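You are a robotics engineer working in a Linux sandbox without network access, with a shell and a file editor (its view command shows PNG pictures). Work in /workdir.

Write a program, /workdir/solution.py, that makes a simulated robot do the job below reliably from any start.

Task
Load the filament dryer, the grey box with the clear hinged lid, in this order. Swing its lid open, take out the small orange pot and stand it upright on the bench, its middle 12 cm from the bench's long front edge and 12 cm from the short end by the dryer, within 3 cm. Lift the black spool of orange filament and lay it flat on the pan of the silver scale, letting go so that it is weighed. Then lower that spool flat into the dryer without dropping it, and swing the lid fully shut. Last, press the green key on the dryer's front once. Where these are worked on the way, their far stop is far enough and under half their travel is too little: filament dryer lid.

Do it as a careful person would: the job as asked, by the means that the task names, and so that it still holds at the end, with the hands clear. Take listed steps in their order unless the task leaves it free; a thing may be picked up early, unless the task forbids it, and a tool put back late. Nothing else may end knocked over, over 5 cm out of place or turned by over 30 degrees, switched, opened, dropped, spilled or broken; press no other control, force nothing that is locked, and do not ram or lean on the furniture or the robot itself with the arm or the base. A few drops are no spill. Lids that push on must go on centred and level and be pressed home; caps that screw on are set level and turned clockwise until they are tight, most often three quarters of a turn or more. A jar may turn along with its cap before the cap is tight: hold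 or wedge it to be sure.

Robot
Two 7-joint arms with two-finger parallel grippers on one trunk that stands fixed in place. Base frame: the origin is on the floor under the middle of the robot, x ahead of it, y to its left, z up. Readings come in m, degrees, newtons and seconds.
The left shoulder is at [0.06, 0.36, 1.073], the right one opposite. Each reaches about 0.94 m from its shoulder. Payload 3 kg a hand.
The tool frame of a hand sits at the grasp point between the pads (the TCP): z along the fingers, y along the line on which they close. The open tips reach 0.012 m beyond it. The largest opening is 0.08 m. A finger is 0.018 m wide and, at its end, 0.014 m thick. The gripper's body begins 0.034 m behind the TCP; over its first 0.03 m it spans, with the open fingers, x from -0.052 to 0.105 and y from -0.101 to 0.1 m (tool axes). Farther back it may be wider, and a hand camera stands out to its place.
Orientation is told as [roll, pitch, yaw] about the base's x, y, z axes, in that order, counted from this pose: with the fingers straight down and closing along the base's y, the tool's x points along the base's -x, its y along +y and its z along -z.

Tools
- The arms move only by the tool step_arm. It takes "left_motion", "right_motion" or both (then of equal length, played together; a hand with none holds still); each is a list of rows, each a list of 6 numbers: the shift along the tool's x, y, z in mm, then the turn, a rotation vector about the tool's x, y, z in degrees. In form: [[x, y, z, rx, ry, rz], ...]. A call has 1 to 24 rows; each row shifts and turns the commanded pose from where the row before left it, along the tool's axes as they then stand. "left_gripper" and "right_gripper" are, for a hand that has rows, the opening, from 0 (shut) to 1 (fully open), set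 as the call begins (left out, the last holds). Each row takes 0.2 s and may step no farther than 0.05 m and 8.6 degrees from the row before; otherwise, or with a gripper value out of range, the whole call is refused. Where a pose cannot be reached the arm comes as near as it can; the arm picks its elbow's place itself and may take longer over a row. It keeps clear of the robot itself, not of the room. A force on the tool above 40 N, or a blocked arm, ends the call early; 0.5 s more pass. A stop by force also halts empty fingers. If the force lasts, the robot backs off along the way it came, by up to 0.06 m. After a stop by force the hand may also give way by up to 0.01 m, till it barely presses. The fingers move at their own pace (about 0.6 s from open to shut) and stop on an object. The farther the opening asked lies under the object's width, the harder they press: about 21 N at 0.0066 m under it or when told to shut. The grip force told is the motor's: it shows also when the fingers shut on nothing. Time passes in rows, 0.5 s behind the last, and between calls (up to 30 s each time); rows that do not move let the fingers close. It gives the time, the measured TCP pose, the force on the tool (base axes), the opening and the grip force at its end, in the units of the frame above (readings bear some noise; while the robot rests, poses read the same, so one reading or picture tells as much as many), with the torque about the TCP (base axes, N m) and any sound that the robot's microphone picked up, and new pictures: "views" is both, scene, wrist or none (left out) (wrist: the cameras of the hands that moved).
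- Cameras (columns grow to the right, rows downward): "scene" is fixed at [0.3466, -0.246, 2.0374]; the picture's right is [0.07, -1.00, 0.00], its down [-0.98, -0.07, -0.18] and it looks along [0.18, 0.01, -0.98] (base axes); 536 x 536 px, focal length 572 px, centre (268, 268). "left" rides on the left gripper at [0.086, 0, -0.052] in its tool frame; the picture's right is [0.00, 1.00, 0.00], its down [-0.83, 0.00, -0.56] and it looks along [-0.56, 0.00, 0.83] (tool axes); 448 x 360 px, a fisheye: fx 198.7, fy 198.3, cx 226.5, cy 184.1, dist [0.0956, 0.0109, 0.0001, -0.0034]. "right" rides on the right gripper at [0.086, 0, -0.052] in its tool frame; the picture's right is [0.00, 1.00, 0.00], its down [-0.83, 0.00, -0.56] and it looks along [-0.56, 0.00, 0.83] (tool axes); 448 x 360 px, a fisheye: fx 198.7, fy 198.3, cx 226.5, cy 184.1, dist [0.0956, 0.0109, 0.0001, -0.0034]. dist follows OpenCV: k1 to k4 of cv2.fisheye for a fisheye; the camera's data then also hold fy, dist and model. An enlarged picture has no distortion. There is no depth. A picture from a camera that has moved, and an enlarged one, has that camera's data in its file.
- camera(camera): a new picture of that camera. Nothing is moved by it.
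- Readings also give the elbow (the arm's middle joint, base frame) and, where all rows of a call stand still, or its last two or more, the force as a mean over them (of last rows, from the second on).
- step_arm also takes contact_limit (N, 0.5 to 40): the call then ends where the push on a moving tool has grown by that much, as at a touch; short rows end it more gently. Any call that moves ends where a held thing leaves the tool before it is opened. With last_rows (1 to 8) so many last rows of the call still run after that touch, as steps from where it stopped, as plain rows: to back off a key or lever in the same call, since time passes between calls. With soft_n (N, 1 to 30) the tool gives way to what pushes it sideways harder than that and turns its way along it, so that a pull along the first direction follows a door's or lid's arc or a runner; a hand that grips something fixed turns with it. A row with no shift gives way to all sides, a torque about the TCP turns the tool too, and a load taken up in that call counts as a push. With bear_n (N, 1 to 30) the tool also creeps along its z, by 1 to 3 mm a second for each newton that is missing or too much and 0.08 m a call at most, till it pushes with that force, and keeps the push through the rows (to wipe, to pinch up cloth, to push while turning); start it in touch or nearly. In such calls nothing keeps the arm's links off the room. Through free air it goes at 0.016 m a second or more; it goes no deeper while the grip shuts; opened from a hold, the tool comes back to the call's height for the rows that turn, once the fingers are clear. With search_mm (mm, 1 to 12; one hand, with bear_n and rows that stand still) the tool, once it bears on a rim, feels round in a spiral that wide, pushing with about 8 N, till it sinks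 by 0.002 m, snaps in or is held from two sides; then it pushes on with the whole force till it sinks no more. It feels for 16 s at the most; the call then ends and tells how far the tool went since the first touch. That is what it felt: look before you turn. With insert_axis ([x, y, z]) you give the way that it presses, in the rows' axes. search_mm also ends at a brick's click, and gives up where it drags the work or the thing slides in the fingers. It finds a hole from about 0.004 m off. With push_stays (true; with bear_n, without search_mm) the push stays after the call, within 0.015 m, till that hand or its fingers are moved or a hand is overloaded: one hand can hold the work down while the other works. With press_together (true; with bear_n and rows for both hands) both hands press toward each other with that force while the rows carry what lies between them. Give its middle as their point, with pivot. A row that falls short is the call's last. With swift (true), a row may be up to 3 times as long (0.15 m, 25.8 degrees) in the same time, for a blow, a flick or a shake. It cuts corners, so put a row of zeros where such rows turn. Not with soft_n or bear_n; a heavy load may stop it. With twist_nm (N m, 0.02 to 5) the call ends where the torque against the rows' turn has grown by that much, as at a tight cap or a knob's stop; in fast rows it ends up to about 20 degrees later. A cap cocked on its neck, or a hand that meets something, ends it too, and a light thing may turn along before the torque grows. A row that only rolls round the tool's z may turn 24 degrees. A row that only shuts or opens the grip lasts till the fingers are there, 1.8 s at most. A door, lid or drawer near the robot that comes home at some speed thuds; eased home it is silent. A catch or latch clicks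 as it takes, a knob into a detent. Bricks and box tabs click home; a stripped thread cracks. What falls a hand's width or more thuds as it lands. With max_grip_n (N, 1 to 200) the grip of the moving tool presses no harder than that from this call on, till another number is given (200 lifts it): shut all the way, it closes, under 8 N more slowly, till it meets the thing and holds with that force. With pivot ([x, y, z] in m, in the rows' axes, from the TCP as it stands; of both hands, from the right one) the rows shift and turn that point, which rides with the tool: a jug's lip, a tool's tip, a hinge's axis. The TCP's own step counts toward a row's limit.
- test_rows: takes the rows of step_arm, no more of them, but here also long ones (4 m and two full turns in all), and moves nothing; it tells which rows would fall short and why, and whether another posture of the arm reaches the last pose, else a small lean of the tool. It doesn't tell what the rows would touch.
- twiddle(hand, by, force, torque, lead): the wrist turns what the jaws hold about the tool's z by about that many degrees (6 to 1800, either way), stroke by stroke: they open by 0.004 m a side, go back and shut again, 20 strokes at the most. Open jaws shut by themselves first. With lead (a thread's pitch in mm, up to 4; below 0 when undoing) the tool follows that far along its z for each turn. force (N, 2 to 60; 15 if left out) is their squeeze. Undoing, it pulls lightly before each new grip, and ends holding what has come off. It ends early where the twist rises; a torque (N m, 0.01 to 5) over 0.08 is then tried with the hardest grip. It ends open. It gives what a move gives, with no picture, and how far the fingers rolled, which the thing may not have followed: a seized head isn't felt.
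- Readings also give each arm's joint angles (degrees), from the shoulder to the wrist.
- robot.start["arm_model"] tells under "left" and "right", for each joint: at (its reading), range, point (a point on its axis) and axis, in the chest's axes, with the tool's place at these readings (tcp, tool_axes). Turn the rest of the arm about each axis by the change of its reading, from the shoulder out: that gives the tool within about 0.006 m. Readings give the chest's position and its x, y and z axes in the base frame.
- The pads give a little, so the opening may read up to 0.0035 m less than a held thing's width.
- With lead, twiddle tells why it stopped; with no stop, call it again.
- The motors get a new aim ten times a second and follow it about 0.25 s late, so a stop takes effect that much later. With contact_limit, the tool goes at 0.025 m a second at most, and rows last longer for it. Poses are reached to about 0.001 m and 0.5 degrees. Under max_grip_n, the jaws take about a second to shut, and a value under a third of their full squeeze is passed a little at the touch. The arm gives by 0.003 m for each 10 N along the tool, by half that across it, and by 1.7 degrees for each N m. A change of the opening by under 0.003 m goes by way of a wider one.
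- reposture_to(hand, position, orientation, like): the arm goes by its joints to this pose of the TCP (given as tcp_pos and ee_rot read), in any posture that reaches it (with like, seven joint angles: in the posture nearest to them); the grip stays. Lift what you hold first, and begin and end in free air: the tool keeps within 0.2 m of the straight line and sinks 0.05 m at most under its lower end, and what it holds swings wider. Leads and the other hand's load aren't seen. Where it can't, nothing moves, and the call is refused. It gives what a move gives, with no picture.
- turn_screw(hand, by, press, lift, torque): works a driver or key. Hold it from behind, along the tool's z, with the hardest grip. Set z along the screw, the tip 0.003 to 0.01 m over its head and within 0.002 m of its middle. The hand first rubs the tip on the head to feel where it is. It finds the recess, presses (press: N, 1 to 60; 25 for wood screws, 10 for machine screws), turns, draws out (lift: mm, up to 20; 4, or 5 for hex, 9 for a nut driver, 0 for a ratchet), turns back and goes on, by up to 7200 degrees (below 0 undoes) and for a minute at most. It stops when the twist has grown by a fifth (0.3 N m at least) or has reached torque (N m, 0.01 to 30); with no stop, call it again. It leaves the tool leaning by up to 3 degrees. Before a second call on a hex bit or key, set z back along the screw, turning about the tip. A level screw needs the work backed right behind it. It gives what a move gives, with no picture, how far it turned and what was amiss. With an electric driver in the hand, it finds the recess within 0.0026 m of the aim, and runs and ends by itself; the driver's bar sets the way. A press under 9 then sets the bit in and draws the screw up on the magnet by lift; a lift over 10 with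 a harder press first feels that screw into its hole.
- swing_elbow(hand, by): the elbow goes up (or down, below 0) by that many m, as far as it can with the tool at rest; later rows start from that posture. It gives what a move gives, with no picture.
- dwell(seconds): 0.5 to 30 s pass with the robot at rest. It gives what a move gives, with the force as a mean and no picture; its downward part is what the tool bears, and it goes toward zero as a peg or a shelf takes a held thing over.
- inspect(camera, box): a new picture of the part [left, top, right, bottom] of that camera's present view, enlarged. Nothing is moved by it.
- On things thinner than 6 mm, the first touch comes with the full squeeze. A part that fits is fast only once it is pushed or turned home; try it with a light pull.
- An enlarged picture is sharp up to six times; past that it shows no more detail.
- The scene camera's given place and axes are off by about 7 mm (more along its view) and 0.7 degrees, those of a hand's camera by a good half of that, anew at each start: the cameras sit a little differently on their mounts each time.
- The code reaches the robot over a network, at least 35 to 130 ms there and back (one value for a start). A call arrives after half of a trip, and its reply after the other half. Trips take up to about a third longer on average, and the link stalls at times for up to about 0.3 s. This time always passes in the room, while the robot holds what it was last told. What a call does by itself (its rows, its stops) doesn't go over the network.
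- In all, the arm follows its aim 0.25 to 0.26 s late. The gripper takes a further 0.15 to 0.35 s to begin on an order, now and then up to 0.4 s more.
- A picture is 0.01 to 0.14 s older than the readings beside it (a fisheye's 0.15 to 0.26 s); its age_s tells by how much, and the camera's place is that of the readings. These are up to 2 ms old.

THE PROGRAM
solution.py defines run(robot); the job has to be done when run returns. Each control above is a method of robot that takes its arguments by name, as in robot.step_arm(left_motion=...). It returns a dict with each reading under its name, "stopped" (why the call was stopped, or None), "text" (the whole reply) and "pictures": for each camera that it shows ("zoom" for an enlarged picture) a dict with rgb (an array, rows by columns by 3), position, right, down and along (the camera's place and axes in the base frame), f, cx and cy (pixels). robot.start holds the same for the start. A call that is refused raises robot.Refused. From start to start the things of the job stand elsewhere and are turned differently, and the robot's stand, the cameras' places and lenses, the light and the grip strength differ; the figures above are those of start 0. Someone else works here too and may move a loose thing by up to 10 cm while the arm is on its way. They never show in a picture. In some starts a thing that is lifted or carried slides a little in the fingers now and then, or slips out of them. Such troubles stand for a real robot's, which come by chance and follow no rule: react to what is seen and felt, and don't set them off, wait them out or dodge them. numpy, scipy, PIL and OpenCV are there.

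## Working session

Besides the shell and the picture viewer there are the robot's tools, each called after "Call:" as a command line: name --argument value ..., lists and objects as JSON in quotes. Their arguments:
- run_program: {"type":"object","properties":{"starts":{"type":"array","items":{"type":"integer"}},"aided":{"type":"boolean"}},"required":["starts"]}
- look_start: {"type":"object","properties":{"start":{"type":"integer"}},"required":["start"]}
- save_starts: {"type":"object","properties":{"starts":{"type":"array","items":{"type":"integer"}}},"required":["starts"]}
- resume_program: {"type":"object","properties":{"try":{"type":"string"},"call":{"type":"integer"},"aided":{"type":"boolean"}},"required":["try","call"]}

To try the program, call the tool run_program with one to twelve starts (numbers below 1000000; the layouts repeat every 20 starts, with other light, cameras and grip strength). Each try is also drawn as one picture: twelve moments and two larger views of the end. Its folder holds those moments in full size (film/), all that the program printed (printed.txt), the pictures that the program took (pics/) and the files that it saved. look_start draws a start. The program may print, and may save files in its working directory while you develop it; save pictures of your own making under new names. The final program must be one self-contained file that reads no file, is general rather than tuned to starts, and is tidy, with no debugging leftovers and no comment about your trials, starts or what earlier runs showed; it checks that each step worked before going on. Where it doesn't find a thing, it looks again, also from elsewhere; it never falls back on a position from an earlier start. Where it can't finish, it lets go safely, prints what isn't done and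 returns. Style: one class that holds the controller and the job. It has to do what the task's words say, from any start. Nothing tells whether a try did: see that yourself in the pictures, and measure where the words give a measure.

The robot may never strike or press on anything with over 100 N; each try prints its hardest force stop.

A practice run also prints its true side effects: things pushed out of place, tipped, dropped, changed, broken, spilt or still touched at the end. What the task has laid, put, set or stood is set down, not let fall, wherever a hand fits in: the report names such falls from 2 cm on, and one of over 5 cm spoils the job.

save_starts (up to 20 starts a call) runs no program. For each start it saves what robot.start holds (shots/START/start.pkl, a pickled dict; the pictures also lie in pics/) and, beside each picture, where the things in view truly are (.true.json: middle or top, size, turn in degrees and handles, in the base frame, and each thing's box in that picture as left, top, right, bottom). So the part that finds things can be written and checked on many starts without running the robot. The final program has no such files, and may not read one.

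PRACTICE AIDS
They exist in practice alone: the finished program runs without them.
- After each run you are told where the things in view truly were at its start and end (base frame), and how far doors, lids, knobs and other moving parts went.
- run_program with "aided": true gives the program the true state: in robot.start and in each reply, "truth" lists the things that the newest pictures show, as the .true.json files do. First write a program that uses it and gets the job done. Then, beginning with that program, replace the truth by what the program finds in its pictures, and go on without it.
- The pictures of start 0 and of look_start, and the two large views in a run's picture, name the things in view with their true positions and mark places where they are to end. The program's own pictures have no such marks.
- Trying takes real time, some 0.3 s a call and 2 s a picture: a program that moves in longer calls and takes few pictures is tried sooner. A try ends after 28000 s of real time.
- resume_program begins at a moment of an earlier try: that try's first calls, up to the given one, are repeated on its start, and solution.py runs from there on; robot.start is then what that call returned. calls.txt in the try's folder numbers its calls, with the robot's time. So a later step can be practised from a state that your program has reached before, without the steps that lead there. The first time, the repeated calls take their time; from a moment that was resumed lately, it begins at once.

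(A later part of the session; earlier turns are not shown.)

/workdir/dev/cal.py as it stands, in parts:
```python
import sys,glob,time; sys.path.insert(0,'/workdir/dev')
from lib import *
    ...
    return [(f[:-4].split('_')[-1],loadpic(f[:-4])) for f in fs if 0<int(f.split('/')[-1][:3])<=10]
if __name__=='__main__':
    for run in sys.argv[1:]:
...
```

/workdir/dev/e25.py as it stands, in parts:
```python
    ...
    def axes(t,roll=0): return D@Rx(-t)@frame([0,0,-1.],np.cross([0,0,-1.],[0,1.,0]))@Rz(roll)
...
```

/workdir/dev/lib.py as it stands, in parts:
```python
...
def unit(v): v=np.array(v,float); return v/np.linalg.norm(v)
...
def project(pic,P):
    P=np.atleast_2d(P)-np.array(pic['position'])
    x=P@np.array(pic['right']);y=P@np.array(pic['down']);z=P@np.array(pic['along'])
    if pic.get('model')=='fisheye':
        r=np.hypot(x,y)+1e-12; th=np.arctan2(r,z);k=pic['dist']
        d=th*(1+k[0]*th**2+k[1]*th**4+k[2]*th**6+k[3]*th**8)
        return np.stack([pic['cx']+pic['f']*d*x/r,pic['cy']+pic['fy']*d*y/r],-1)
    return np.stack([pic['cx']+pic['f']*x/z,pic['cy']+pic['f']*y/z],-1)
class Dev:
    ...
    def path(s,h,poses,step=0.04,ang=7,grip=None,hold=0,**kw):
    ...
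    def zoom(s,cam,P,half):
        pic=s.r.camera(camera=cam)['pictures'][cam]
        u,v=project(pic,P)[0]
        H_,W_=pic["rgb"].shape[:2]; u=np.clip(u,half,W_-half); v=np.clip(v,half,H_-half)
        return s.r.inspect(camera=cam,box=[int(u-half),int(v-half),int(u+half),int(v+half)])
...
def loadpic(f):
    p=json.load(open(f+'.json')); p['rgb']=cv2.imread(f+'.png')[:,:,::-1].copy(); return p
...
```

```bash
cd /workdir; python3 - <<'E'
import sys,glob; sys.path.insert(0,'dev')
from lib import *
ims=[]
for f in ['runs/026_start14/pics/010_right','runs/026_start0/pics/006_left','runs/026_start9/pics/015_right','runs/014_start13/pics/003_right']:
    p=loadpic(f); q=dict(p); q.update(position=[0.086,0,-0.052],right=[0,1,0],down=[-0.829,0,-0.559],along=[-0.559,0,0.829])
    im=cv2.resize(p['rgb'][205:325,70:385,::-1],None,fx=5,fy=5,interpolation=cv2.INTER_CUBIC)
    for s in (1,-1):
        P=np.array([[.009,.04,.012],[-.009,.04,.012],[-.009,.04,-.006],[.009,.04,-.006],[.009,.054,.012],[.009,.054,-.006]])*[1,s,1]
        for u,v in project(q,P): cv2.circle(im,(int((u-70)*5),int((v-205)*5)),3,(0,255,0),-1)
    ims.append(im)
cv2.imwrite('/tmp/s.png',cv2.resize(np.vstack(ims),None,fx=0.8,fy=0.8,interpolation=cv2.INTER_AREA))
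E
```

```text
(no output)
```

View /tmp/s.png

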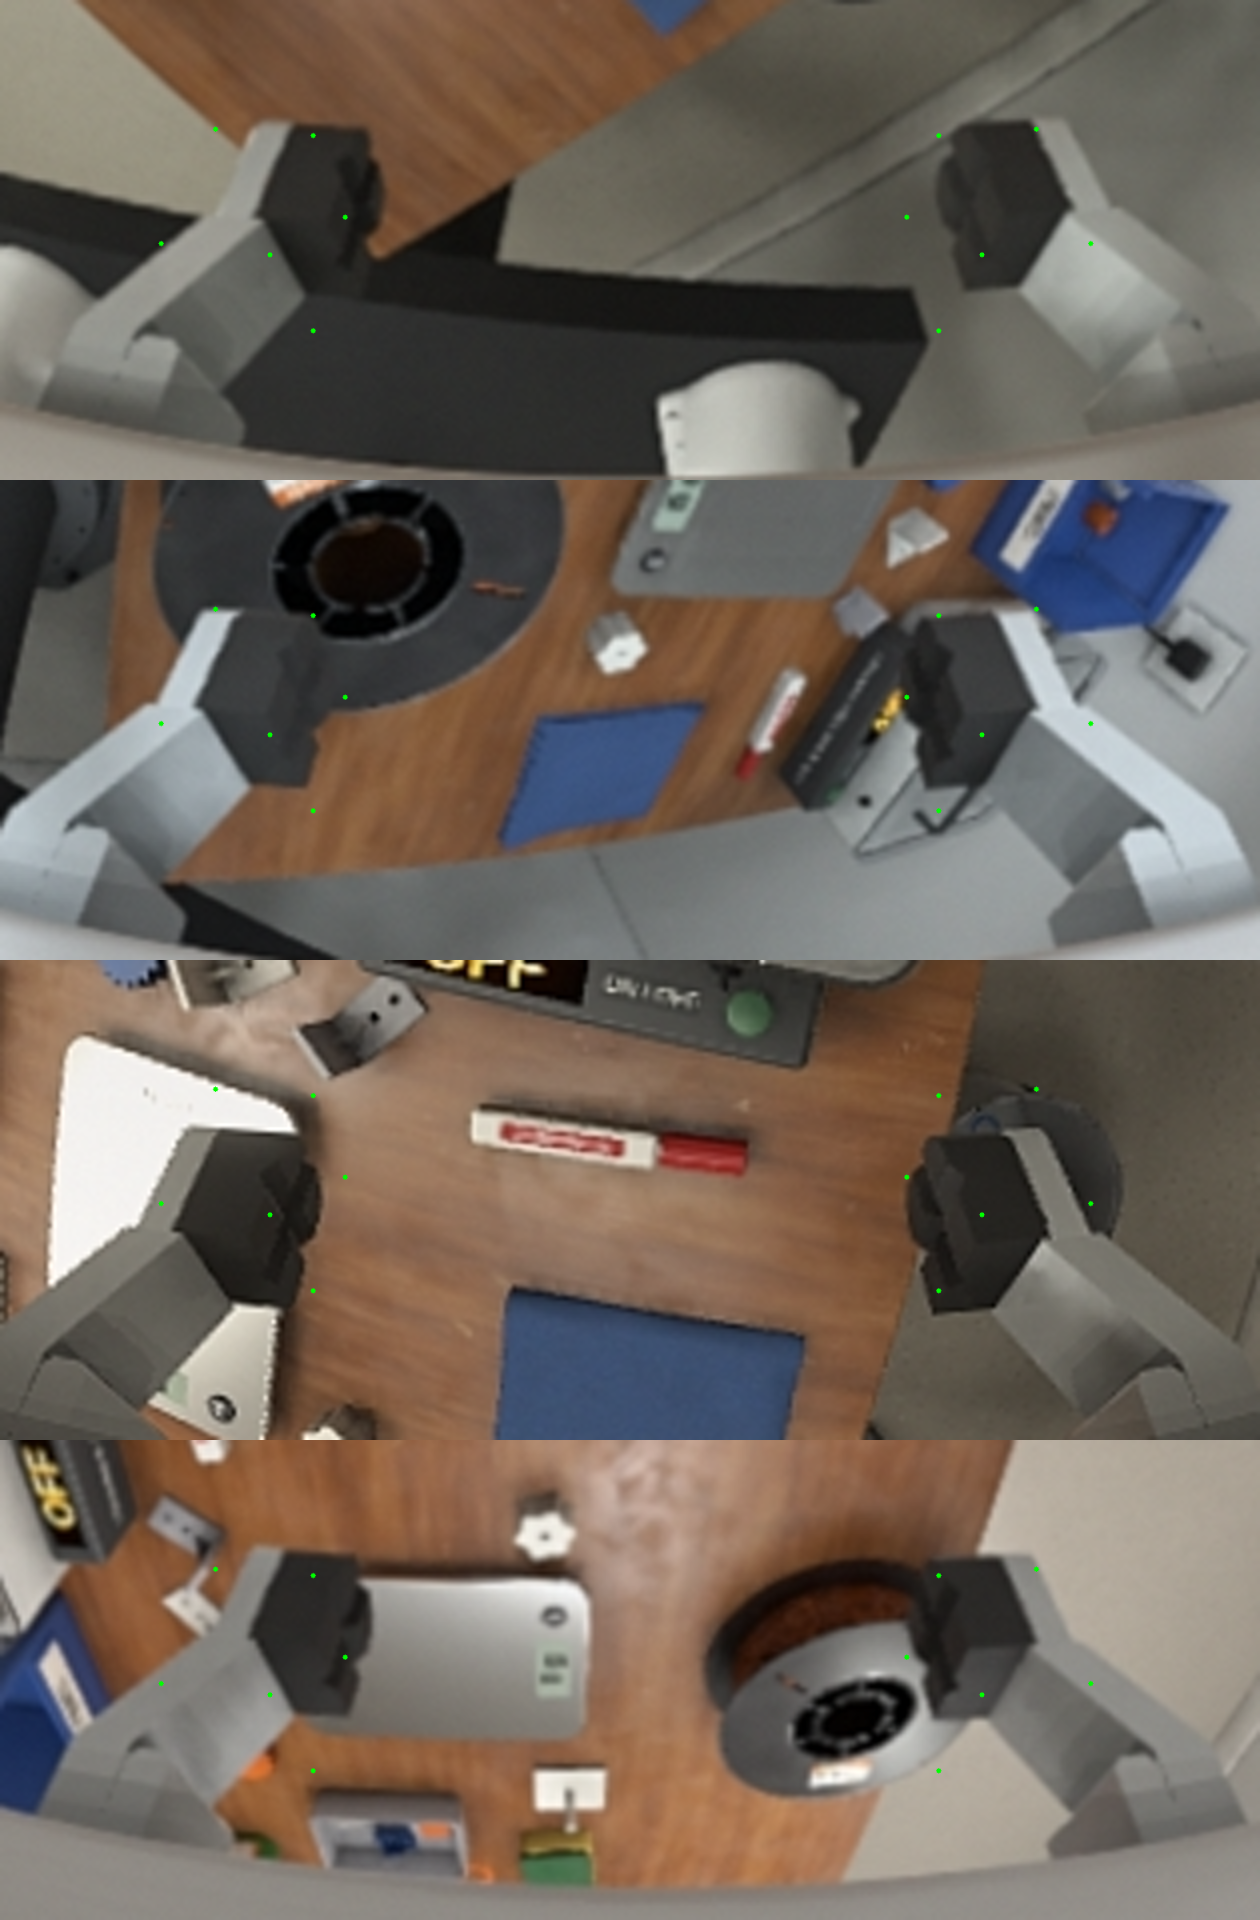

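```bash
cd /workdir; cat > dev/vis.py <<'E'
import sys,glob,time; sys.path.insert(0,'/workdir/dev')
from lib import *
from scipy.optimize import least_squares
from scipy.ndimage import gaussian_filter1d
X,Y,UP=np.eye(3)
STEP, DARK_OUTSIDE, LIGHT_OUTSIDE, DARK_LINE, LIGHT_LINE = range(5)
def view_of(p):
    v=dict(p); v['position']=np.array(p['position'],float); v['axes']=np.column_stack([p['right'],p['down'],p['along']]); return v
def pixels(view,points):
    x,y,z=np.moveaxis((points-view['position'])@view['axes'],-1,0)
    if view.get('model')=='fisheye':
        r=np.hypot(x,y)+1e-9; a=np.arctan2(r,z); s=a*np.polyval([*view['dist'][::-1],1],a*a)/r
    else: s=1/np.maximum(z,1e-3)
    return (view['cx']-0.5+view['f']*s*x).astype('f'),(view['cy']-0.5+view.get('fy',view['f'])*s*y).astype('f')
def colours(view,points):
    return cv2.remap(view['rgb'].astype('f'),*pixels(view,points),cv2.INTER_CUBIC,borderValue=(np.nan,)*3)
def line(a,b,out,kind,sp=0.003):
    a,b=np.array(a,float),np.array(b,float); n=max(6,int(np.linalg.norm(b-a)/sp))
    return np.column_stack([np.linspace(a,b,n),np.tile(out,(n,1)),np.tile(unit(b-a),(n,1)),np.full(n,kind)])
def ring(c,hx,hy,r,kind,sp=0.003):
    a=np.radians(np.arange(0.25,360,0.5)); n=np.column_stack([np.cos(a),np.sin(a),0*a]); P=c+r*n+np.sign(n)*[hx-r,hy-r,0]
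    P=np.vstack([P,P[:1]]); s=np.r_[0,np.cumsum(np.linalg.norm(np.diff(P,axis=0),axis=1))]; t=np.linspace(0,s[-1],max(16,int(s[-1]/sp)),endpoint=False)
    P=np.column_stack([np.interp(t,s,P[:,k]) for k in range(3)]); T=np.roll(P,-1,0)-np.roll(P,1,0); T/=np.linalg.norm(T,axis=1)[:,None]
    return np.column_stack([P,np.cross(T,UP),T,np.full(len(P),kind)])
def edges(view,outline,origin,axes,span,res=0.0003,sig=0.0007):
    P,N,T=(outline[:,k:k+3]@axes.T for k in (0,3,6)); P=P+origin; kind=outline[:,9].astype(int)
    t=np.arange(-span-4*sig,span+4*sig,res)
    c=np.log(np.maximum(colours(view,P[:,None]+t[:,None]*N[:,None]),0)+20)
    d1=gaussian_filter1d(c,sig/res,axis=1,order=1)*sig/res*2.5; d2=gaussian_filter1d(c.mean(-1),sig/res,axis=1,order=2)*(sig/res)**2*2.5
    r=np.nan_to_num(np.stack([np.sqrt((d1**2).mean(-1)),-d1.mean(-1),d1.mean(-1),d2,-d2])[kind,np.arange(len(P))])
    peak=(r>=np.roll(r,1,1))&(r>np.roll(r,-1,1))&(abs(t)<span)
    k=np.argmax(np.where(peak,r*(1-0.5*(t/span)**2),-1),1).clip(1,len(t)-2); i=np.arange(len(P))
    a,b,c_=r[i,k-1],r[i,k],r[i,k+1]; off=t[k]+res*np.clip(0.5*(a-c_)/(a-2*b+c_-1e-9),-1,1)
    m=np.cross(P+off[:,None]*N-view['position'],T); m/=np.linalg.norm(m,axis=1)[:,None]
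    return m,np.clip(b*peak[i,k]/0.15,0,1),off
def fit(views,outline,frame_of,start,spans,prior=None,**kw):
    x=np.array(start,float)
    for span in spans:
        E=[edges(v,outline,*frame_of(x,v),span,**kw) for v in views]
        def gaps(x):
            out=[]
            for v,(m,w,_) in zip(views,E):
                o,A=frame_of(x,v); out.append(((outline[:,:3]@A.T+o-v['position'])*m).sum(1))
            return np.concatenate(out)
        W=np.concatenate([e[1] for e in E])
        for it in range(4):
            w=W/(1+(gaps(x)/(span/(2+it)))**2)
            x=least_squares(lambda y:np.r_[np.sqrt(w)*gaps(y),1e-3*(y-x) if prior is None else prior(y)],x,method='lm').x
    g=gaps(x)
    return x,np.mean(W*(abs(g)<0.001)),g,W
CAM=dict(position=[0.086,0,-0.052],right=[0,1,0],down=[-0.829,0,-0.559],along=[-0.559,0,0.829])
def fingers(w=0.08,t=0.0105,z0=-0.0063,x0=0.00875,sl=0.0):
    return np.vstack([l for s in (1,-1) for l in (line([x0,s*(w/2+t),z0+.002],[x0,s*(w/2+t-sl),0.010],[0,s,0],LIGHT_OUTSIDE,.001),
        line([x0-.002,s*(w/2+t),z0],[-x0+.002,s*(w/2+t),z0],[0,s*.7,-.7],LIGHT_OUTSIDE,.001))])
def finger_shift(p,F):
    v=view_of({**p,**CAM}); A=v['axes']
    g=np.stack(np.meshgrid(*[np.arange(-0.02,0.0201,0.001)]*2,np.arange(-0.024,0.0241,0.002),indexing='ij'),-1).reshape(-1,3)@A.T
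    G=cv2.GaussianBlur(np.log(p['rgb'].mean(-1)+20).astype('f'),(0,0),1); Fs=F[::2]
    def at(d):
        u,w=pixels(v,g[:,None]+Fs[:,:3]+d*Fs[:,3:6]); return np.concatenate([cv2.remap(G,u[i:i+30000],w[i:i+30000],cv2.INTER_LINEAR) for i in range(0,len(u),30000)])
    s=np.clip(at(0.0012)-at(-0.0012),-0.3,0.3).mean(1)
    return fit([v],F,lambda x,v:(x,np.eye(3)),g[s.argmax()],(0.0015,0.001),sig=0.0005,res=0.0002),s.max()
if __name__=='__main__':
    F=fingers(); R=[]
    for i in range(20):
        s=pickle.load(open(f'/workdir/shots/{i}/start.pkl','rb'))
        for h in ('left','right'):
            (x,sup,g,W),sc=finger_shift(s['pictures'][h],F); R.append(x); print(i,h,(x*1000).round(1),round(sup,2),round(sc,2),np.std(g).round(5))
    A=view_of(CAM)['axes']
    R=np.array(R); print(R.mean(0)*1000,np.median(R,0)*1000,(R@A).std(0)*1000)
    print((g*1000).round(1))
E
python3 dev/vis.py
```

```text
0 left [-1.6 -1.4  5.2] 0.94 0.29 0.00042
0 right [-2.4  1.5  0. ] 0.94 0.3 0.0006
1 left [-3.3 -6.1  3.5] 0.95 0.3 0.00019
1 right [-1.5 -1.9 -1.9] 0.96 0.3 0.00012
2 left [-1.8  3.8  3. ] 0.95 0.3 0.00035
2 right [-7.7  1.9 12. ] 0.93 0.3 0.00044
3 left [-4.3 -0.1  3.4] 0.94 0.3 0.00054
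3 right [-5.7  1.3 10. ] 0.94 0.3 0.00033
4 left [-1.7 -3.3  2.2] 0.96 0.3 0.00045
4 right [-6.3  1.9  7.4] 0.94 0.3 0.00031
5 left [-0.2  1.5 -2. ] 0.99 0.3 0.00014
5 right [-6.5  2.4  6.8] 0.95 0.3 0.00034
6 left [-5.9 -1.9 10.6] 0.95 0.3 0.00016
6 right [-4.1  3.6  5.5] 0.93 0.3 0.00042
7 left [-2.8 -1.   8.8] 0.95 0.3 0.00043
7 right [-1.  -1.2  1.2] 0.95 0.3 0.00032
8 left [ 2.5 -1.8 -2.4] 0.98 0.3 0.00018
8 right [-4.3 -3.1 10.4] 0.94 0.3 0.00033
9 left [4.1 2.4 2.6] 0.95 0.29 0.00032
9 right [-1.8 -1.7 -1.2] 0.94 0.3 0.00032
10 left [-1.6  1.2  2.2] 0.94 0.3 0.00041
10 right [-2.7  4.2  0.5] 0.97 0.3 0.00015
11 left [-0.3  1.5  0.6] 0.96 0.3 0.00044
11 right [ 3.9 -0.6 -0.1] 0.95 0.29 0.00045
12 left [-7.3  2.   9.4] 0.95 0.3 0.00029
12 right [ 0.5 -0.4 -0.6] 0.95 0.3 0.00032
13 left [ 5.9  1.7 -7.5] 0.96 0.3 0.00032
13 right [-4.8  2.5 11.8] 0.95 0.3 0.00015
14 left [-3.  -4.3  0.9] 0.94 0.29 0.00049
14 right [-2.7  5.5  8.2] 0.93 0.3 0.00048
15 left [-6.9 -0.2 12.2] 0.94 0.3 0.00036
15 right [-0.7 -1.7  7.2] 0.93 0.3 0.00013
16 left [4.5 2.  0.4] 0.96 0.3 0.00034
16 right [-3.  -4.3  7.1] 0.94 0.29 0.0001
17 left [-3.9  6.8  5.4] 0.96 0.3 0.00012
17 right [-1.7  2.3  4.7] 0.94 0.3 0.00032
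18 left [-0.6  0.3  6.7] 0.96 0.3 0.00014
18 right [-0.1  4.1 -6.1] 0.96 0.3 0.00016
19 left [4.3 0.8 1.7] 0.98 0.3 0.0001
19 right [-0.9 -0.5  1.9] 0.94 0.3 0.00045
[-1.942   0.4953  3.7957] [-1.8291  1.0341  3.2075] [2.7179 1.9968 5.5168]
[ 0.   0.   0.   0.   0.   0.   0.1  0.1  0.1  0.1  0.1  0.1 -0.   2.2  0.2  0.2  0.2  0.2  0.1  0.   0.   0.1  0.1  0.1  0.  -0.   0.   0.3  0.2  0.1  0.1  0.1  0.1 -0.   0.   0.   0.   0.  -0.
  0.3 -2.4 -0.1 -0.   0.1  0.1  0.1  0.1  0.1  0.1  0.1  0.1  0.1  0.1  0.1]
```

```bash
cd /workdir; ls; ls src dev runs; cat src/a_head.py src/b_ctrl.py
```

```text
dev
pics
runs
shots
solution.py
src
start0
dev:
cal.py
e1.py
e10.py
e11.py
e12.py
e2.py
e20.py
e21.py
e22.py
e23.py
e24.py
e25.py
e3.py
e4.py
e5.py
e6.py
e7.py
e8.py
e9.py
geo.py
lib.py
m0.png
m1.png
m2.png
m3.png
m4.png
mk.sh
mont.py
o.png
p1.py
p2.py
s.png
sheet.py
truth.py
vis.py

runs:
002_start13
003_start13
004_start13
005_start13
006_start13
007_start13
008_start13
009_start13
010_start13
011_start13
012_start13
013_start13
014_start13
015_start13
016_start13
017_start13
018_start13
019_start13
020_start13
021_start13
022_start13
023_start13
024_start13
025_start13
026_start0
026_start14
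026_start19
026_start9

src:
a_head.py
b_ctrl.py
c_aided.py
d_job.py
z_log.py
"""Load the filament dryer: open it, take the pot out, weigh the spool, put it in, shut it, switch it on."""
import cv2
import numpy as np
from scipy.optimize import least_squares
from scipy.spatial.transform import Rotation

X, Y, UP = np.eye(3)
FINGERS_DOWN = np.diag([-1.0, 1.0, -1.0])

# The robot.
FULL_OPENING = 0.08
TIP = 0.012                                   # fingertips beyond the TCP
WRIST_REACH, WRIST_BACK, WRIST_SIDE = 0.719, 0.207, 0.088
CAMERA_AT = np.array([0.086, 0.0, -0.052])    # hand camera in the tool frame
CAMERA_SLANT = 34.0                           # between its view and the fingers

# The dryer. Its frame lies on the bench under the middle of the well: x along the
# hinge to the left, y to the front. The lid's frame lies on the hinge, turning with it.
HINGE = np.array([0.0, -0.128, 0.106])
WELL_FLOOR, WELL_RIM = 0.034, 0.106
KEY = np.array([-0.072, 0.144, 0.066])
LID_SKIRT = -0.1235                           # x of the lid's right-hand skirt
LID_UPRIGHT = 84.0                            # here the hinge's friction holds the lid
HOOK_OPENING = 0.06                           # one finger under the handle, one before the box

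# The other things.
POT_RADIUS, POT_HEIGHT = 0.035, 0.06
POT_FROM_EDGES = 0.12
SPOOL_RADIUS, SPOOL_HEIGHT, SPOOL_BORE = 0.1, 0.065, 0.0275
SPOOL_HOLD = (SPOOL_RADIUS + SPOOL_BORE) / 2  # TCP from its axis, one finger in the bore
PAN_HEIGHT = 0.018


class Trouble(Exception):
    """A step did not work."""


def unit(vector):
    return np.asarray(vector, float) / np.linalg.norm(vector)


def turn(axis, degrees):
    return Rotation.from_rotvec(unit(axis) * np.radians(degrees)).as_matrix()


def heading(degrees):
    return turn(UP, degrees) @ X


def bearing(vector):
    return np.degrees(np.arctan2(vector[1], vector[0]))


def level(vector):
    return np.array([vector[0], vector[1], 0.0])


def tool_axes(fingers, camera_side):
    """Axes of a tool whose fingers point one way, with its camera toward the other."""
    z = unit(fingers)
    x = unit(camera_side - z * (camera_side @ z))
    return np.column_stack([x, np.cross(z, x), z])


def between(keys, counts):
    """Evenly spaced steps through a list of tuples, the first tuple left out."""
    keys = np.array(keys, float)
    return [a + (b - a) * (i + 1) / n for a, b, n in zip(keys, keys[1:], counts) for i in range(n)]


class DryerLoader:
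    def __init__(self, robot):
        self.robot = robot
        self.now = robot.start
        self.aim = {hand: self.pose(hand) for hand in ("left", "right")}
        self.shoulder = {hand: np.add(robot.start["chest position"], model["point"][1])
                         for hand, model in robot.start["arm_model"].items()}
        self.mount_error = {hand: np.zeros(6) for hand in self.aim}
        self.bench_z = self.corner = self.dryer = self.pan = self.spool = None
        self.lid_angle = 0.0

    # ------------------------------------------------------------------ moving

    def pose(self, hand):
        axes = Rotation.from_euler("xyz", self.now[hand + "_ee_rot"], degrees=True).as_matrix()
        return np.array(self.now[hand + "_tcp_pos"], float), axes @ FINGERS_DOWN

    def opening(self, hand):
        return self.now[hand + "_opening"]

    def spare_reach(self, hand, position, axes):
        """How much farther the arm could stretch at this pose."""
        offset = position - WRIST_BACK * axes[:, 2] - self.shoulder[hand]
        along = offset @ axes[:, 2]
        across = np.linalg.norm(offset - along * axes[:, 2])
        return WRIST_REACH - np.hypot(along, across - WRIST_SIDE)

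    @staticmethod
    def steps(start, poses, stride, spin, least=1):
        """The poses that lead from start through the given ones in short steps."""
        result = []
        for position, axes in poses:
            shift = position - start[0]
            twist = Rotation.from_matrix(start[1].T @ axes).as_rotvec()
            n = int(np.ceil(max(np.linalg.norm(shift) / stride, np.degrees(np.linalg.norm(twist)) / spin, least)))
            result += [(start[0] + shift * i / n, start[1] @ Rotation.from_rotvec(twist * i / n).as_matrix())
                       for i in range(1, n + 1)]
            start = position, axes
        return result

    @staticmethod
    def rows(start, steps):
        return [[float(v) for v in (*(a[1].T @ (b[0] - a[0]) * 1000),
                                    *Rotation.from_matrix(a[1].T @ b[1]).as_rotvec(degrees=True))]
                for a, b in zip([start] + steps, steps)]

    def play(self, plans, **options):
        """Run equally long lists of steps, one for each hand. Tells whether all of them ran."""
        for first in range(0, len(next(iter(plans.values()))), 24):
            parts = {hand: steps[first:first + 24] for hand, steps in plans.items()}
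            motions = {hand + "_motion": self.rows(self.aim[hand], part) for hand, part in parts.items()}
            self.now = self.robot.step_arm(**motions, **options)
            short = "out of reach" in self.now["text"]
            if self.now["stopped"] or short:
                for hand, part in parts.items():
                    self.aim[hand] = self.nearest_step(hand, part)
                return False
            for hand, part in parts.items():
                self.aim[hand] = part[-1]
        return True

    def nearest_step(self, hand, steps):
        """Where the commanded pose lies after a call that ended early."""
        position, axes = self.pose(hand)
        if "row's line" not in self.now["text"]:
            return position, axes
        fine = self.steps(self.aim[hand], steps, 0.0005, 0.2)
        return min(fine, key=lambda step: np.linalg.norm(step[0] - position)
                   + 0.05 * np.linalg.norm(step[1] - axes))

    def try_move(self, hand, *poses, stride=0.04, spin=7.0, opening=None, rest=0, guard=None, **options):
        """Move through the poses; with a guard, stop at a touch of that many newtons."""
        steps = self.steps(self.aim[hand], poses, stride, spin)
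        if opening is not None:
            options[hand + "_gripper"] = opening / FULL_OPENING
        if guard:
            options["contact_limit"] = guard
        return self.play({hand: steps + steps[-1:] * rest}, **options)

    def move(self, hand, *poses, **options):
        if not self.try_move(hand, *poses, **options):
            raise Trouble(f"the {hand} hand was stopped ({self.now['stopped'] or 'out of reach'})")

    def move_both(self, poses, rest=0):
        n = max(len(self.steps(self.aim[hand], [pose], 0.04, 7.0)) for hand, pose in poses.items())
        plans = {hand: self.steps(self.aim[hand], [pose], 0.05, 8.0, n) + [pose] * rest
                 for hand, pose in poses.items()}
        if not self.play(plans):
            raise Trouble(f"the hands were stopped ({self.now['stopped'] or 'out of reach'})")

    def shifted(self, hand, shift):
        return self.aim[hand][0] + shift, self.aim[hand][1]

    def settle(self, hand):
        """In free air, take out what is left between the measured and the wanted pose."""
        wanted = self.aim[hand]
        for _ in range(3):
            measured = self.pose(hand)
            if np.linalg.norm(measured[0] - wanted[0]) < 0.0008:
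                break
            self.aim[hand] = measured
            self.move(hand, wanted, rest=1)

    def set_fingers(self, hand, opening, force=200):
        self.try_move(hand, self.aim[hand], opening=opening, rest=3, max_grip_n=force)
        return self.opening(hand)

    def travel(self, hand, pose, **options):
        """Bring an empty hand to a pose, passing well above what stands on the bench."""
        height = self.bench_z + 0.22
        start = self.aim[hand]
        self.move(hand, (start[0] + UP * max(0.0, height - start[0][2]), start[1]),
                  *self.swing_round(hand, start, pose, height), pose, **options)

    def swing_round(self, hand, start, end, height):
        """Poses from start to end, no lower than height, that roll the wrist the way its joint allows."""
        rolls = [self.wrist_roll(hand, pose) for pose in (start, end)]
        leans = [Rotation.from_matrix(pose[1] @ self.upright_axes(hand, pose[0], roll).T).as_rotvec()
                 for pose, roll in zip((start, end), rolls)]
        ends = [pose[0] + UP * max(0.0, height - pose[0][2]) for pose in (start, end)]
        n = int(np.ceil(max(abs(rolls[1] - rolls[0]) / 14, np.linalg.norm(ends[1] - ends[0]) / 0.08, 1)))
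        poses = []
        for t in np.linspace(0, 1, n + 1)[1:]:
            position, roll, lean = ((1 - t) * a + t * b for a, b in (ends, rolls, leans))
            poses.append((position, Rotation.from_rotvec(lean).as_matrix() @ self.upright_axes(hand, position, roll)))
        return poses

    def upright_axes(self, hand, position, roll):
        """Fingers down; at roll 0 the camera is on the shoulder's side, at 180 on the far side."""
        side = 1 if hand == "right" else -1
        return turn(UP, bearing(position - self.shoulder[hand]) + side * roll) @ FINGERS_DOWN

    def wrist_roll(self, hand, pose):
        quaternion = Rotation.from_matrix(pose[1] @ self.upright_axes(hand, pose[0], 0).T).as_quat()
        roll = 2 * np.degrees(np.arctan2(quaternion[2], quaternion[3])) * (1 if hand == "right" else -1)
        return (roll + 110) % 360 - 110

    def leaning_pose(self, hand, position, roll, lean):
        """The fingers lean away from the shoulder by so many degrees."""
        outward = level(position - self.shoulder[hand])
        return position, turn(np.cross(outward, UP), lean) @ self.upright_axes(hand, position, roll)

    def park(self, hand):
        side = np.sign(self.shoulder[hand][1])
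        self.travel(hand, self.leaning_pose(hand, self.shoulder[hand] + [0.42, 0.04 * side, 0.08], 120, 0))
```

```bash
cd /workdir; cat src/c_aided.py src/d_job.py src/z_log.py
```

```text
    def snap(self, hand):
        return self.robot.camera(camera=hand)

    def look_pose(self, hand, target, distance, slant=12, roll=155):
        wanted = turn(np.cross(level(target - self.shoulder[hand]), UP), slant) @ -UP
        axes = self.upright_axes(hand, target, roll)
        sight = axes @ turn(Y, 14 - CAMERA_SLANT) @ UP
        axes = turn(np.cross(sight, wanted), np.degrees(np.arccos(sight @ wanted))) @ axes
        return target - distance * wanted - axes @ CAMERA_AT, axes

    def zoom(self, hand, half):
        u, v = 226, 136
        self.snap(hand)
        return self.robot.inspect(camera=hand, box=[u - half, v - half, u + half, v + half])

    def truth(self, reply):
        self.T.update({t["name"]: t for t in reply["truth"]})

    def survey(self):
        self.T = {}
        self.truth(self.robot.start)
        self.bench_z = 0.76
        for (x, y, z), roll, lean in [((0.48, -0.22, 0.03), 30, -10), ((0.62, -0.26, 0.0), 100, 25), ((0.66, -0.2, 0.02), 170, 10)]:
            poses = {}
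            for hand, side in (("left", -1), ("right", 1)):
                poses[hand] = self.leaning_pose(hand, np.array([x, side * y, self.shoulder[hand][2] + z]), roll, lean)
            self.move_both(poses, rest=3)
            for hand in poses:
                self.truth(self.snap(hand))
        self.truth(self.robot.camera(camera="scene"))
        self.spool = np.array(self.T["part-used orange filament spool"]["centre"]) * [1, 1, 0] + 0.76 * UP
        self.dryer = np.array(self.T["filament dryer well"]["top"]) * [1, 1, 0] + 0.76 * UP, turn(UP, 45)
        self.pan = np.array(self.T["kitchen scale pan"]["top"]), turn(UP, 45)

    def find_corner(self):
        self.corner = self.on_dryer([-0.18, 0.76, 0]), turn(UP, 45)

    def find_dryer(self):
        target = self.on_dryer([0, 0.03, 0.09])
        self.travel("right", self.look_pose("right", target, 0.31, 20), rest=2, opening=FULL_OPENING)
        self.truth(self.zoom("right", 120))
        t = self.T["filament dryer well"]
        self.dryer = np.array(t["top"]) * [1, 1, 0] + 0.76 * UP, turn(UP, t["yaw"] + 180)

    def find_lid_angle(self):
        self.truth(self.snap("right"))
        return self.T["filament dryer lid"]["now"]

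    def find_pot(self, near=None):
        if near is None:
            near = self.on_dryer([0, 0.03, WELL_FLOOR])
        self.travel("right", self.look_pose("right", near + 0.05 * UP, 0.25, 15), rest=2)
        self.truth(self.zoom("right", 120))
        return np.array(self.T["printed desiccant pot"]["centre"]) - 0.03 * UP

    def find_scale(self):
        self.travel("right", self.look_pose("right", self.pan[0], 0.3), rest=2)
        self.truth(self.zoom("right", 120))
        self.pan = np.array(self.T["kitchen scale pan"]["top"]), turn(UP, 45)

    def find_spool(self, hand):
        self.travel(hand, self.look_pose(hand, self.spool + SPOOL_HEIGHT * UP, 0.26), rest=2)
        self.truth(self.zoom(hand, 120))
        return np.array(self.T["part-used orange filament spool"]["centre"]) - 0.0325 * UP

    # ------------------------------------------------------------------ the lid

    def on_dryer(self, point):
        return self.dryer[0] + self.dryer[1] @ point

    def lid_frame(self, angle):
        return self.on_dryer(HINGE), self.dryer[1] @ turn(X, angle)

    def prop_pose(self, angle, x, y, z, pitch, roll, opening):
        """The lower fingertip at a point of the lid's frame, pitched toward the lid's underside.

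        Rolled by 90 degrees the lower finger is the left one, and the other passes beside the lid."""
        origin, lid = self.lid_frame(angle)
        axes = lid @ turn(X, -pitch) @ tool_axes(-Y, X) @ turn(UP, roll)
        return origin + lid @ [x, y, z] + axes @ [0, opening / 2, -TIP], axes

    def hook_pose(self, angle, y, z, pitch):
        """The upper fingertip at a point of the lid's frame under the middle of the handle."""
        return self.prop_pose(angle, 0, y, z, pitch, 0, -HOOK_OPENING)

    def lid_path(self):
        """The way from the shut to the upright lid, as stretches (opening, poses)."""
        def prop(opening, keys, counts, placed_for=None):
            return opening, [self.prop_pose(*key, placed_for or opening) for key in [keys[0]] + between(keys, counts)]

        hook = [(0, 0.227, 0.017, -45), (3, 0.226, 0.022, -44), (12, 0.221, 0.0235, -35), (38, 0.216, 0.0245, 3)]
        freed = (33, 0, 0.226, 0.0105, 33, 0)
        return [
            (HOOK_OPENING, [self.hook_pose(*key) for key in hook[:1] + between(hook, [9, 5, 10])]),
            prop(0.013, [(33, 0, 0.216, 0.007, 0, 0), (33, 0, 0.223, 0.008, 10, 0),
                         (33, 0, 0.224, 0.011, 22, 0)], [3, 3]),
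            prop(0.02, [(33, 0, 0.225, 0.011, 22, 0), freed], [3]),
            prop(0.05, [(30, 0, 0.218, 0.0105, 30, 0), (33, 0, 0.222, 0.0105, 33, 0),
                        (40, -0.1, 0.222, 0.0105, 33, 0), (40, -0.1, 0.222, 0.003, 33, 90),
                        (55, -0.1, 0.21, 0.005, 48, 90), (70, -0.1, 0.19, 0.008, 66, 90),
                        (LID_UPRIGHT, -0.1, 0.18, 0.01, 82, 90)], [1, 5, 14, 5, 5, 5]),
        ]

    def follow_lid(self, stretches):
        for opening, poses in stretches:
            if abs(self.opening("right") - opening) > 0.003:
                self.set_fingers("right", opening)
            self.move("right", *poses, guard=9)

    def open_lid(self):
        hover, before = self.hook_pose(0, 0.26, 0.06, -45), self.hook_pose(0, 0.242, 0.019, -45)
        self.travel("right", hover, opening=HOOK_OPENING)
        self.settle("right")
        self.move("right", before, guard=4)
        self.settle("right")
        self.follow_lid(self.lid_path())
        self.back_off("right", 0.07)
        self.lid_angle = self.find_lid_angle()
        if self.lid_angle < 75:
            raise Trouble("the lid does not stand open")

    def shut_lid(self):
        self.find_dryer()
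        opening = 0.04
        hold = lambda z: self.prop_pose(self.lid_angle, LID_SKIRT + opening / 2, 0.18, z, 86, 90, opening)
        self.travel("right", hold(-0.07), opening=opening, rest=2)
        self.lid_angle = self.find_lid_angle()
        self.move("right", hold(-0.015))
        self.settle("right")
        self.try_move("right", hold(0.009), guard=3)
        if not 0.001 < self.set_fingers("right", 0, force=5) < 0.01:
            raise Trouble("the fingers missed the lid's skirt")
        origin, hinge = self.on_dryer(HINGE), self.dryer[1][:, 0]
        position, axes = self.aim["right"]
        swings = [turn(hinge, -a) for a in np.linspace(0, self.lid_angle - 55, 12)[1:]]
        self.move("right", *[(origin + swing @ (position - origin), swing @ axes) for swing in swings], guard=9)
        stretches = [(opening, poses[::-1]) for opening, poses in self.lid_path()[::-1]]
        stretches[0] = stretches[0][0], stretches[0][1][10:]
        self.follow_lid(stretches)
        self.move("right", self.hook_pose(0, 0.242, 0.019, -45), guard=5)
        self.move("right", self.hook_pose(0, 0.26, 0.06, -45))
        self.find_dryer()

    def back_off(self, hand, distance):
        self.move(hand, self.shifted(hand, -distance * self.aim[hand][1][:, 2]), stride=0.02, rest=2)

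    # ------------------------------------------------------------------ the pot

    def pot_goal(self):
        return self.corner[0] + self.corner[1] @ [POT_FROM_EDGES, -POT_FROM_EDGES, 0]

    def stand_pot(self):
        hand, hold = "right", UP * (POT_HEIGHT - 0.008)
        foot = self.find_pot()
        grasp = self.leaning_pose(hand, foot + hold, 180, 12)
        self.travel(hand, (grasp[0] + 0.04 * UP, grasp[1]), opening=FULL_OPENING)
        self.settle(hand)
        self.move(hand, grasp, guard=4)
        if abs(self.set_fingers(hand, 0, force=12) - 2 * POT_RADIUS) > 0.008:
            raise Trouble("the fingers missed the pot")
        goal = self.pot_goal()
        high = grasp[0] + UP * (WELL_RIM - WELL_FLOOR + 0.02)
        clear = high + self.dryer[1][:, 1] * 0.18
        self.move(hand, (high, grasp[1]), (clear, grasp[1]), stride=0.02)
        self.move(hand, self.leaning_pose(hand, goal + hold + 0.035 * UP, 180, 12), stride=0.025)
        self.settle(hand)
        self.try_move(hand, self.shifted(hand, -0.04 * UP), guard=3, stride=0.004)
        self.set_fingers(hand, FULL_OPENING)
        self.move(hand, self.shifted(hand, 0.06 * UP), stride=0.015)
        self.find_pot(goal)

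    # ------------------------------------------------------------------ the spool

    def spool_grasp(self, hand, foot, direction, lean):
        """One finger in the bore, the other on the rim; direction is the bearing from the rim to the bore."""
        inward = heading(direction)
        camera_side = np.cross(inward, UP) * (1 if hand == "right" else -1)
        fingers = np.sin(np.radians(lean)) * camera_side - np.cos(np.radians(lean)) * UP
        return foot + UP * (SPOOL_HEIGHT - 0.002) - SPOOL_HOLD * inward, tool_axes(fingers, camera_side)

    def best_direction(self, hand, foot, lean, directions=None):
        if directions is None:
            directions = bearing(foot - self.shoulder[hand]) + np.arange(-70, 71, 5)
        reach = [min(self.spare_reach(hand, *self.spool_grasp(hand, foot + UP * lift, direction, lean))
                     for lift in (0, 0.1)) for direction in directions]
        return directions[int(np.argmax(reach))], max(reach)

    def plan_carry(self, source, target, directions=None):
        """The hand, the least lean and the two directions with which both places are in reach."""
        for lean in range(0, 31, 5):
            plans = []
            for hand in self.aim:
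                pick, spare_pick = self.best_direction(hand, source, lean)
                place, spare_place = self.best_direction(hand, target, lean, directions)
                plans.append((min(spare_pick, spare_place), hand, lean, pick, place))
            if max(plans)[0] > 0.006:
                return max(plans)[1:]
        raise Trouble("the spool cannot be carried there within the arms' reach")

    def carry_spool(self, target, clearance, directions=None):
        hand, lean, pick, place = self.plan_carry(self.spool, target, directions)
        self.park("left" if hand == "right" else "right")
        self.spool = self.find_spool(hand)
        hand, lean, pick, place = self.plan_carry(self.spool, target, directions)
        grasp = self.spool_grasp(hand, self.spool, pick, lean)
        self.travel(hand, (grasp[0] + 0.035 * UP, grasp[1]), opening=FULL_OPENING)
        self.settle(hand)
        self.snap(hand)
        self.move(hand, grasp, guard=4)
        if abs(self.set_fingers(hand, 0) - (SPOOL_RADIUS - SPOOL_BORE)) > 0.004:
            raise Trouble("the fingers missed the spool")
        height = self.bench_z + clearance
        self.move(hand, self.shifted(hand, UP * (height - self.spool[2])), stride=0.01, rest=2)
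        self.snap(hand)
        self.move(hand, self.spool_grasp(hand, level(target) + height * UP, place, lean), stride=0.02, spin=4, rest=2)
        self.settle(hand)
        self.snap(hand)
        self.try_move(hand, self.spool_grasp(hand, target - 0.008 * UP, place, lean), guard=6, stride=0.005)
        self.set_fingers(hand, FULL_OPENING)
        self.move(hand, self.shifted(hand, 0.04 * UP), stride=0.01)
        self.spool = target
        self.spool = self.find_spool(hand)

    def weigh_spool(self):
        self.find_scale()
        self.carry_spool(self.pan[0], 0.045)
        self.now = self.robot.dwell(seconds=2)

    def load_spool(self):
        diagonals = bearing(self.dryer[1][:, 0]) + 45 + np.add.outer(np.arange(4) * 90, np.arange(-15, 16, 5)).ravel()
        self.carry_spool(self.on_dryer(WELL_FLOOR * UP), WELL_RIM + 0.02, diagonals)

    # ------------------------------------------------------------------ the key

    def press_key(self):
        hand, opening, left, front = "right", 0.04, *self.dryer[1].T[:2]
        axes = turn(left, -40) @ tool_axes(-UP, front)
        touch = self.on_dryer(KEY + [-0.002, 0.002, 0]) - axes @ [0.009, 0, TIP] + left * (opening / 2 + 0.007)
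        self.travel(hand, (touch + 0.05 * UP, axes), opening=opening, rest=2)
        self.settle(hand)
        self.snap(hand)
        self.move(hand, (touch + 0.005 * UP, axes), guard=4)
        self.play({hand: [self.aim[hand]] * 7}, bear_n=6, insert_axis=(axes.T @ -UP).tolist())
        self.aim[hand] = self.pose(hand)
        self.move(hand, (touch + 0.05 * UP, axes), stride=0.03, rest=2)
        self.snap(hand)
        self.find_dryer()

    def run(self):
        self.survey()
        self.park("left")
        self.find_corner()
        self.find_dryer()
        self.open_lid()
        self.stand_pot()
        self.weigh_spool()
        self.load_spool()
        self.shut_lid()
        self.press_key()
        self.park("right")


def run(robot):
    DryerLoader(robot).run()


import sys as _sys, json as _json
class _Spy:
    def __init__(s, r): s.r = r; s.start = r.start; s.Refused = r.Refused; s.n = 0; s.f = open('log.txt', 'w'); s.truth = []
    def __getattr__(s, name):
        fn = getattr(s.r, name)
        def call(**kw):
            out = fn(**kw); s.n += 1
            f = _sys._getframe(1); st = []
            while f and f.f_code.co_name != '<module>': st.append(f.f_code.co_name); f = f.f_back
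            st = [x for x in st[::-1] if x not in ('run', 'play', 'try_move', 'move', '_run_code', '_run_module_as_main')]
            line = f"{s.n} {'>'.join(st)} {name}"
            if 'time_s' in out:
                hs = [h for h in ('left', 'right') if h + '_motion' in kw] or ['right']
                h = hs[-1]
                extra = [x[:170] for x in out['text'].split('\n') if not x.startswith(('time_s', 'left_', 'right_', 'chest', 'left joints', 'right joints'))]
                line += f" {h[0]} t={out['time_s']} p={out[h+'_tcp_pos']} F={out[h+'_ft_force']} T={out[h+'_torque']} w={out[h+'_opening']}/{out[h+'_finger_force']} q={[round(v) for v in out[h+'_joint angles']]} {extra or ''}"
            if out.get('pictures') and 'truth' in out:
                s.truth.append((s.n, st, out['truth'])); _json.dump(s.truth, open('truth.json', 'w'))
            s.f.write(line + '\n'); s.f.flush()
            return out
        return call
def run(robot):
    DryerLoader(_Spy(robot)).run()
```

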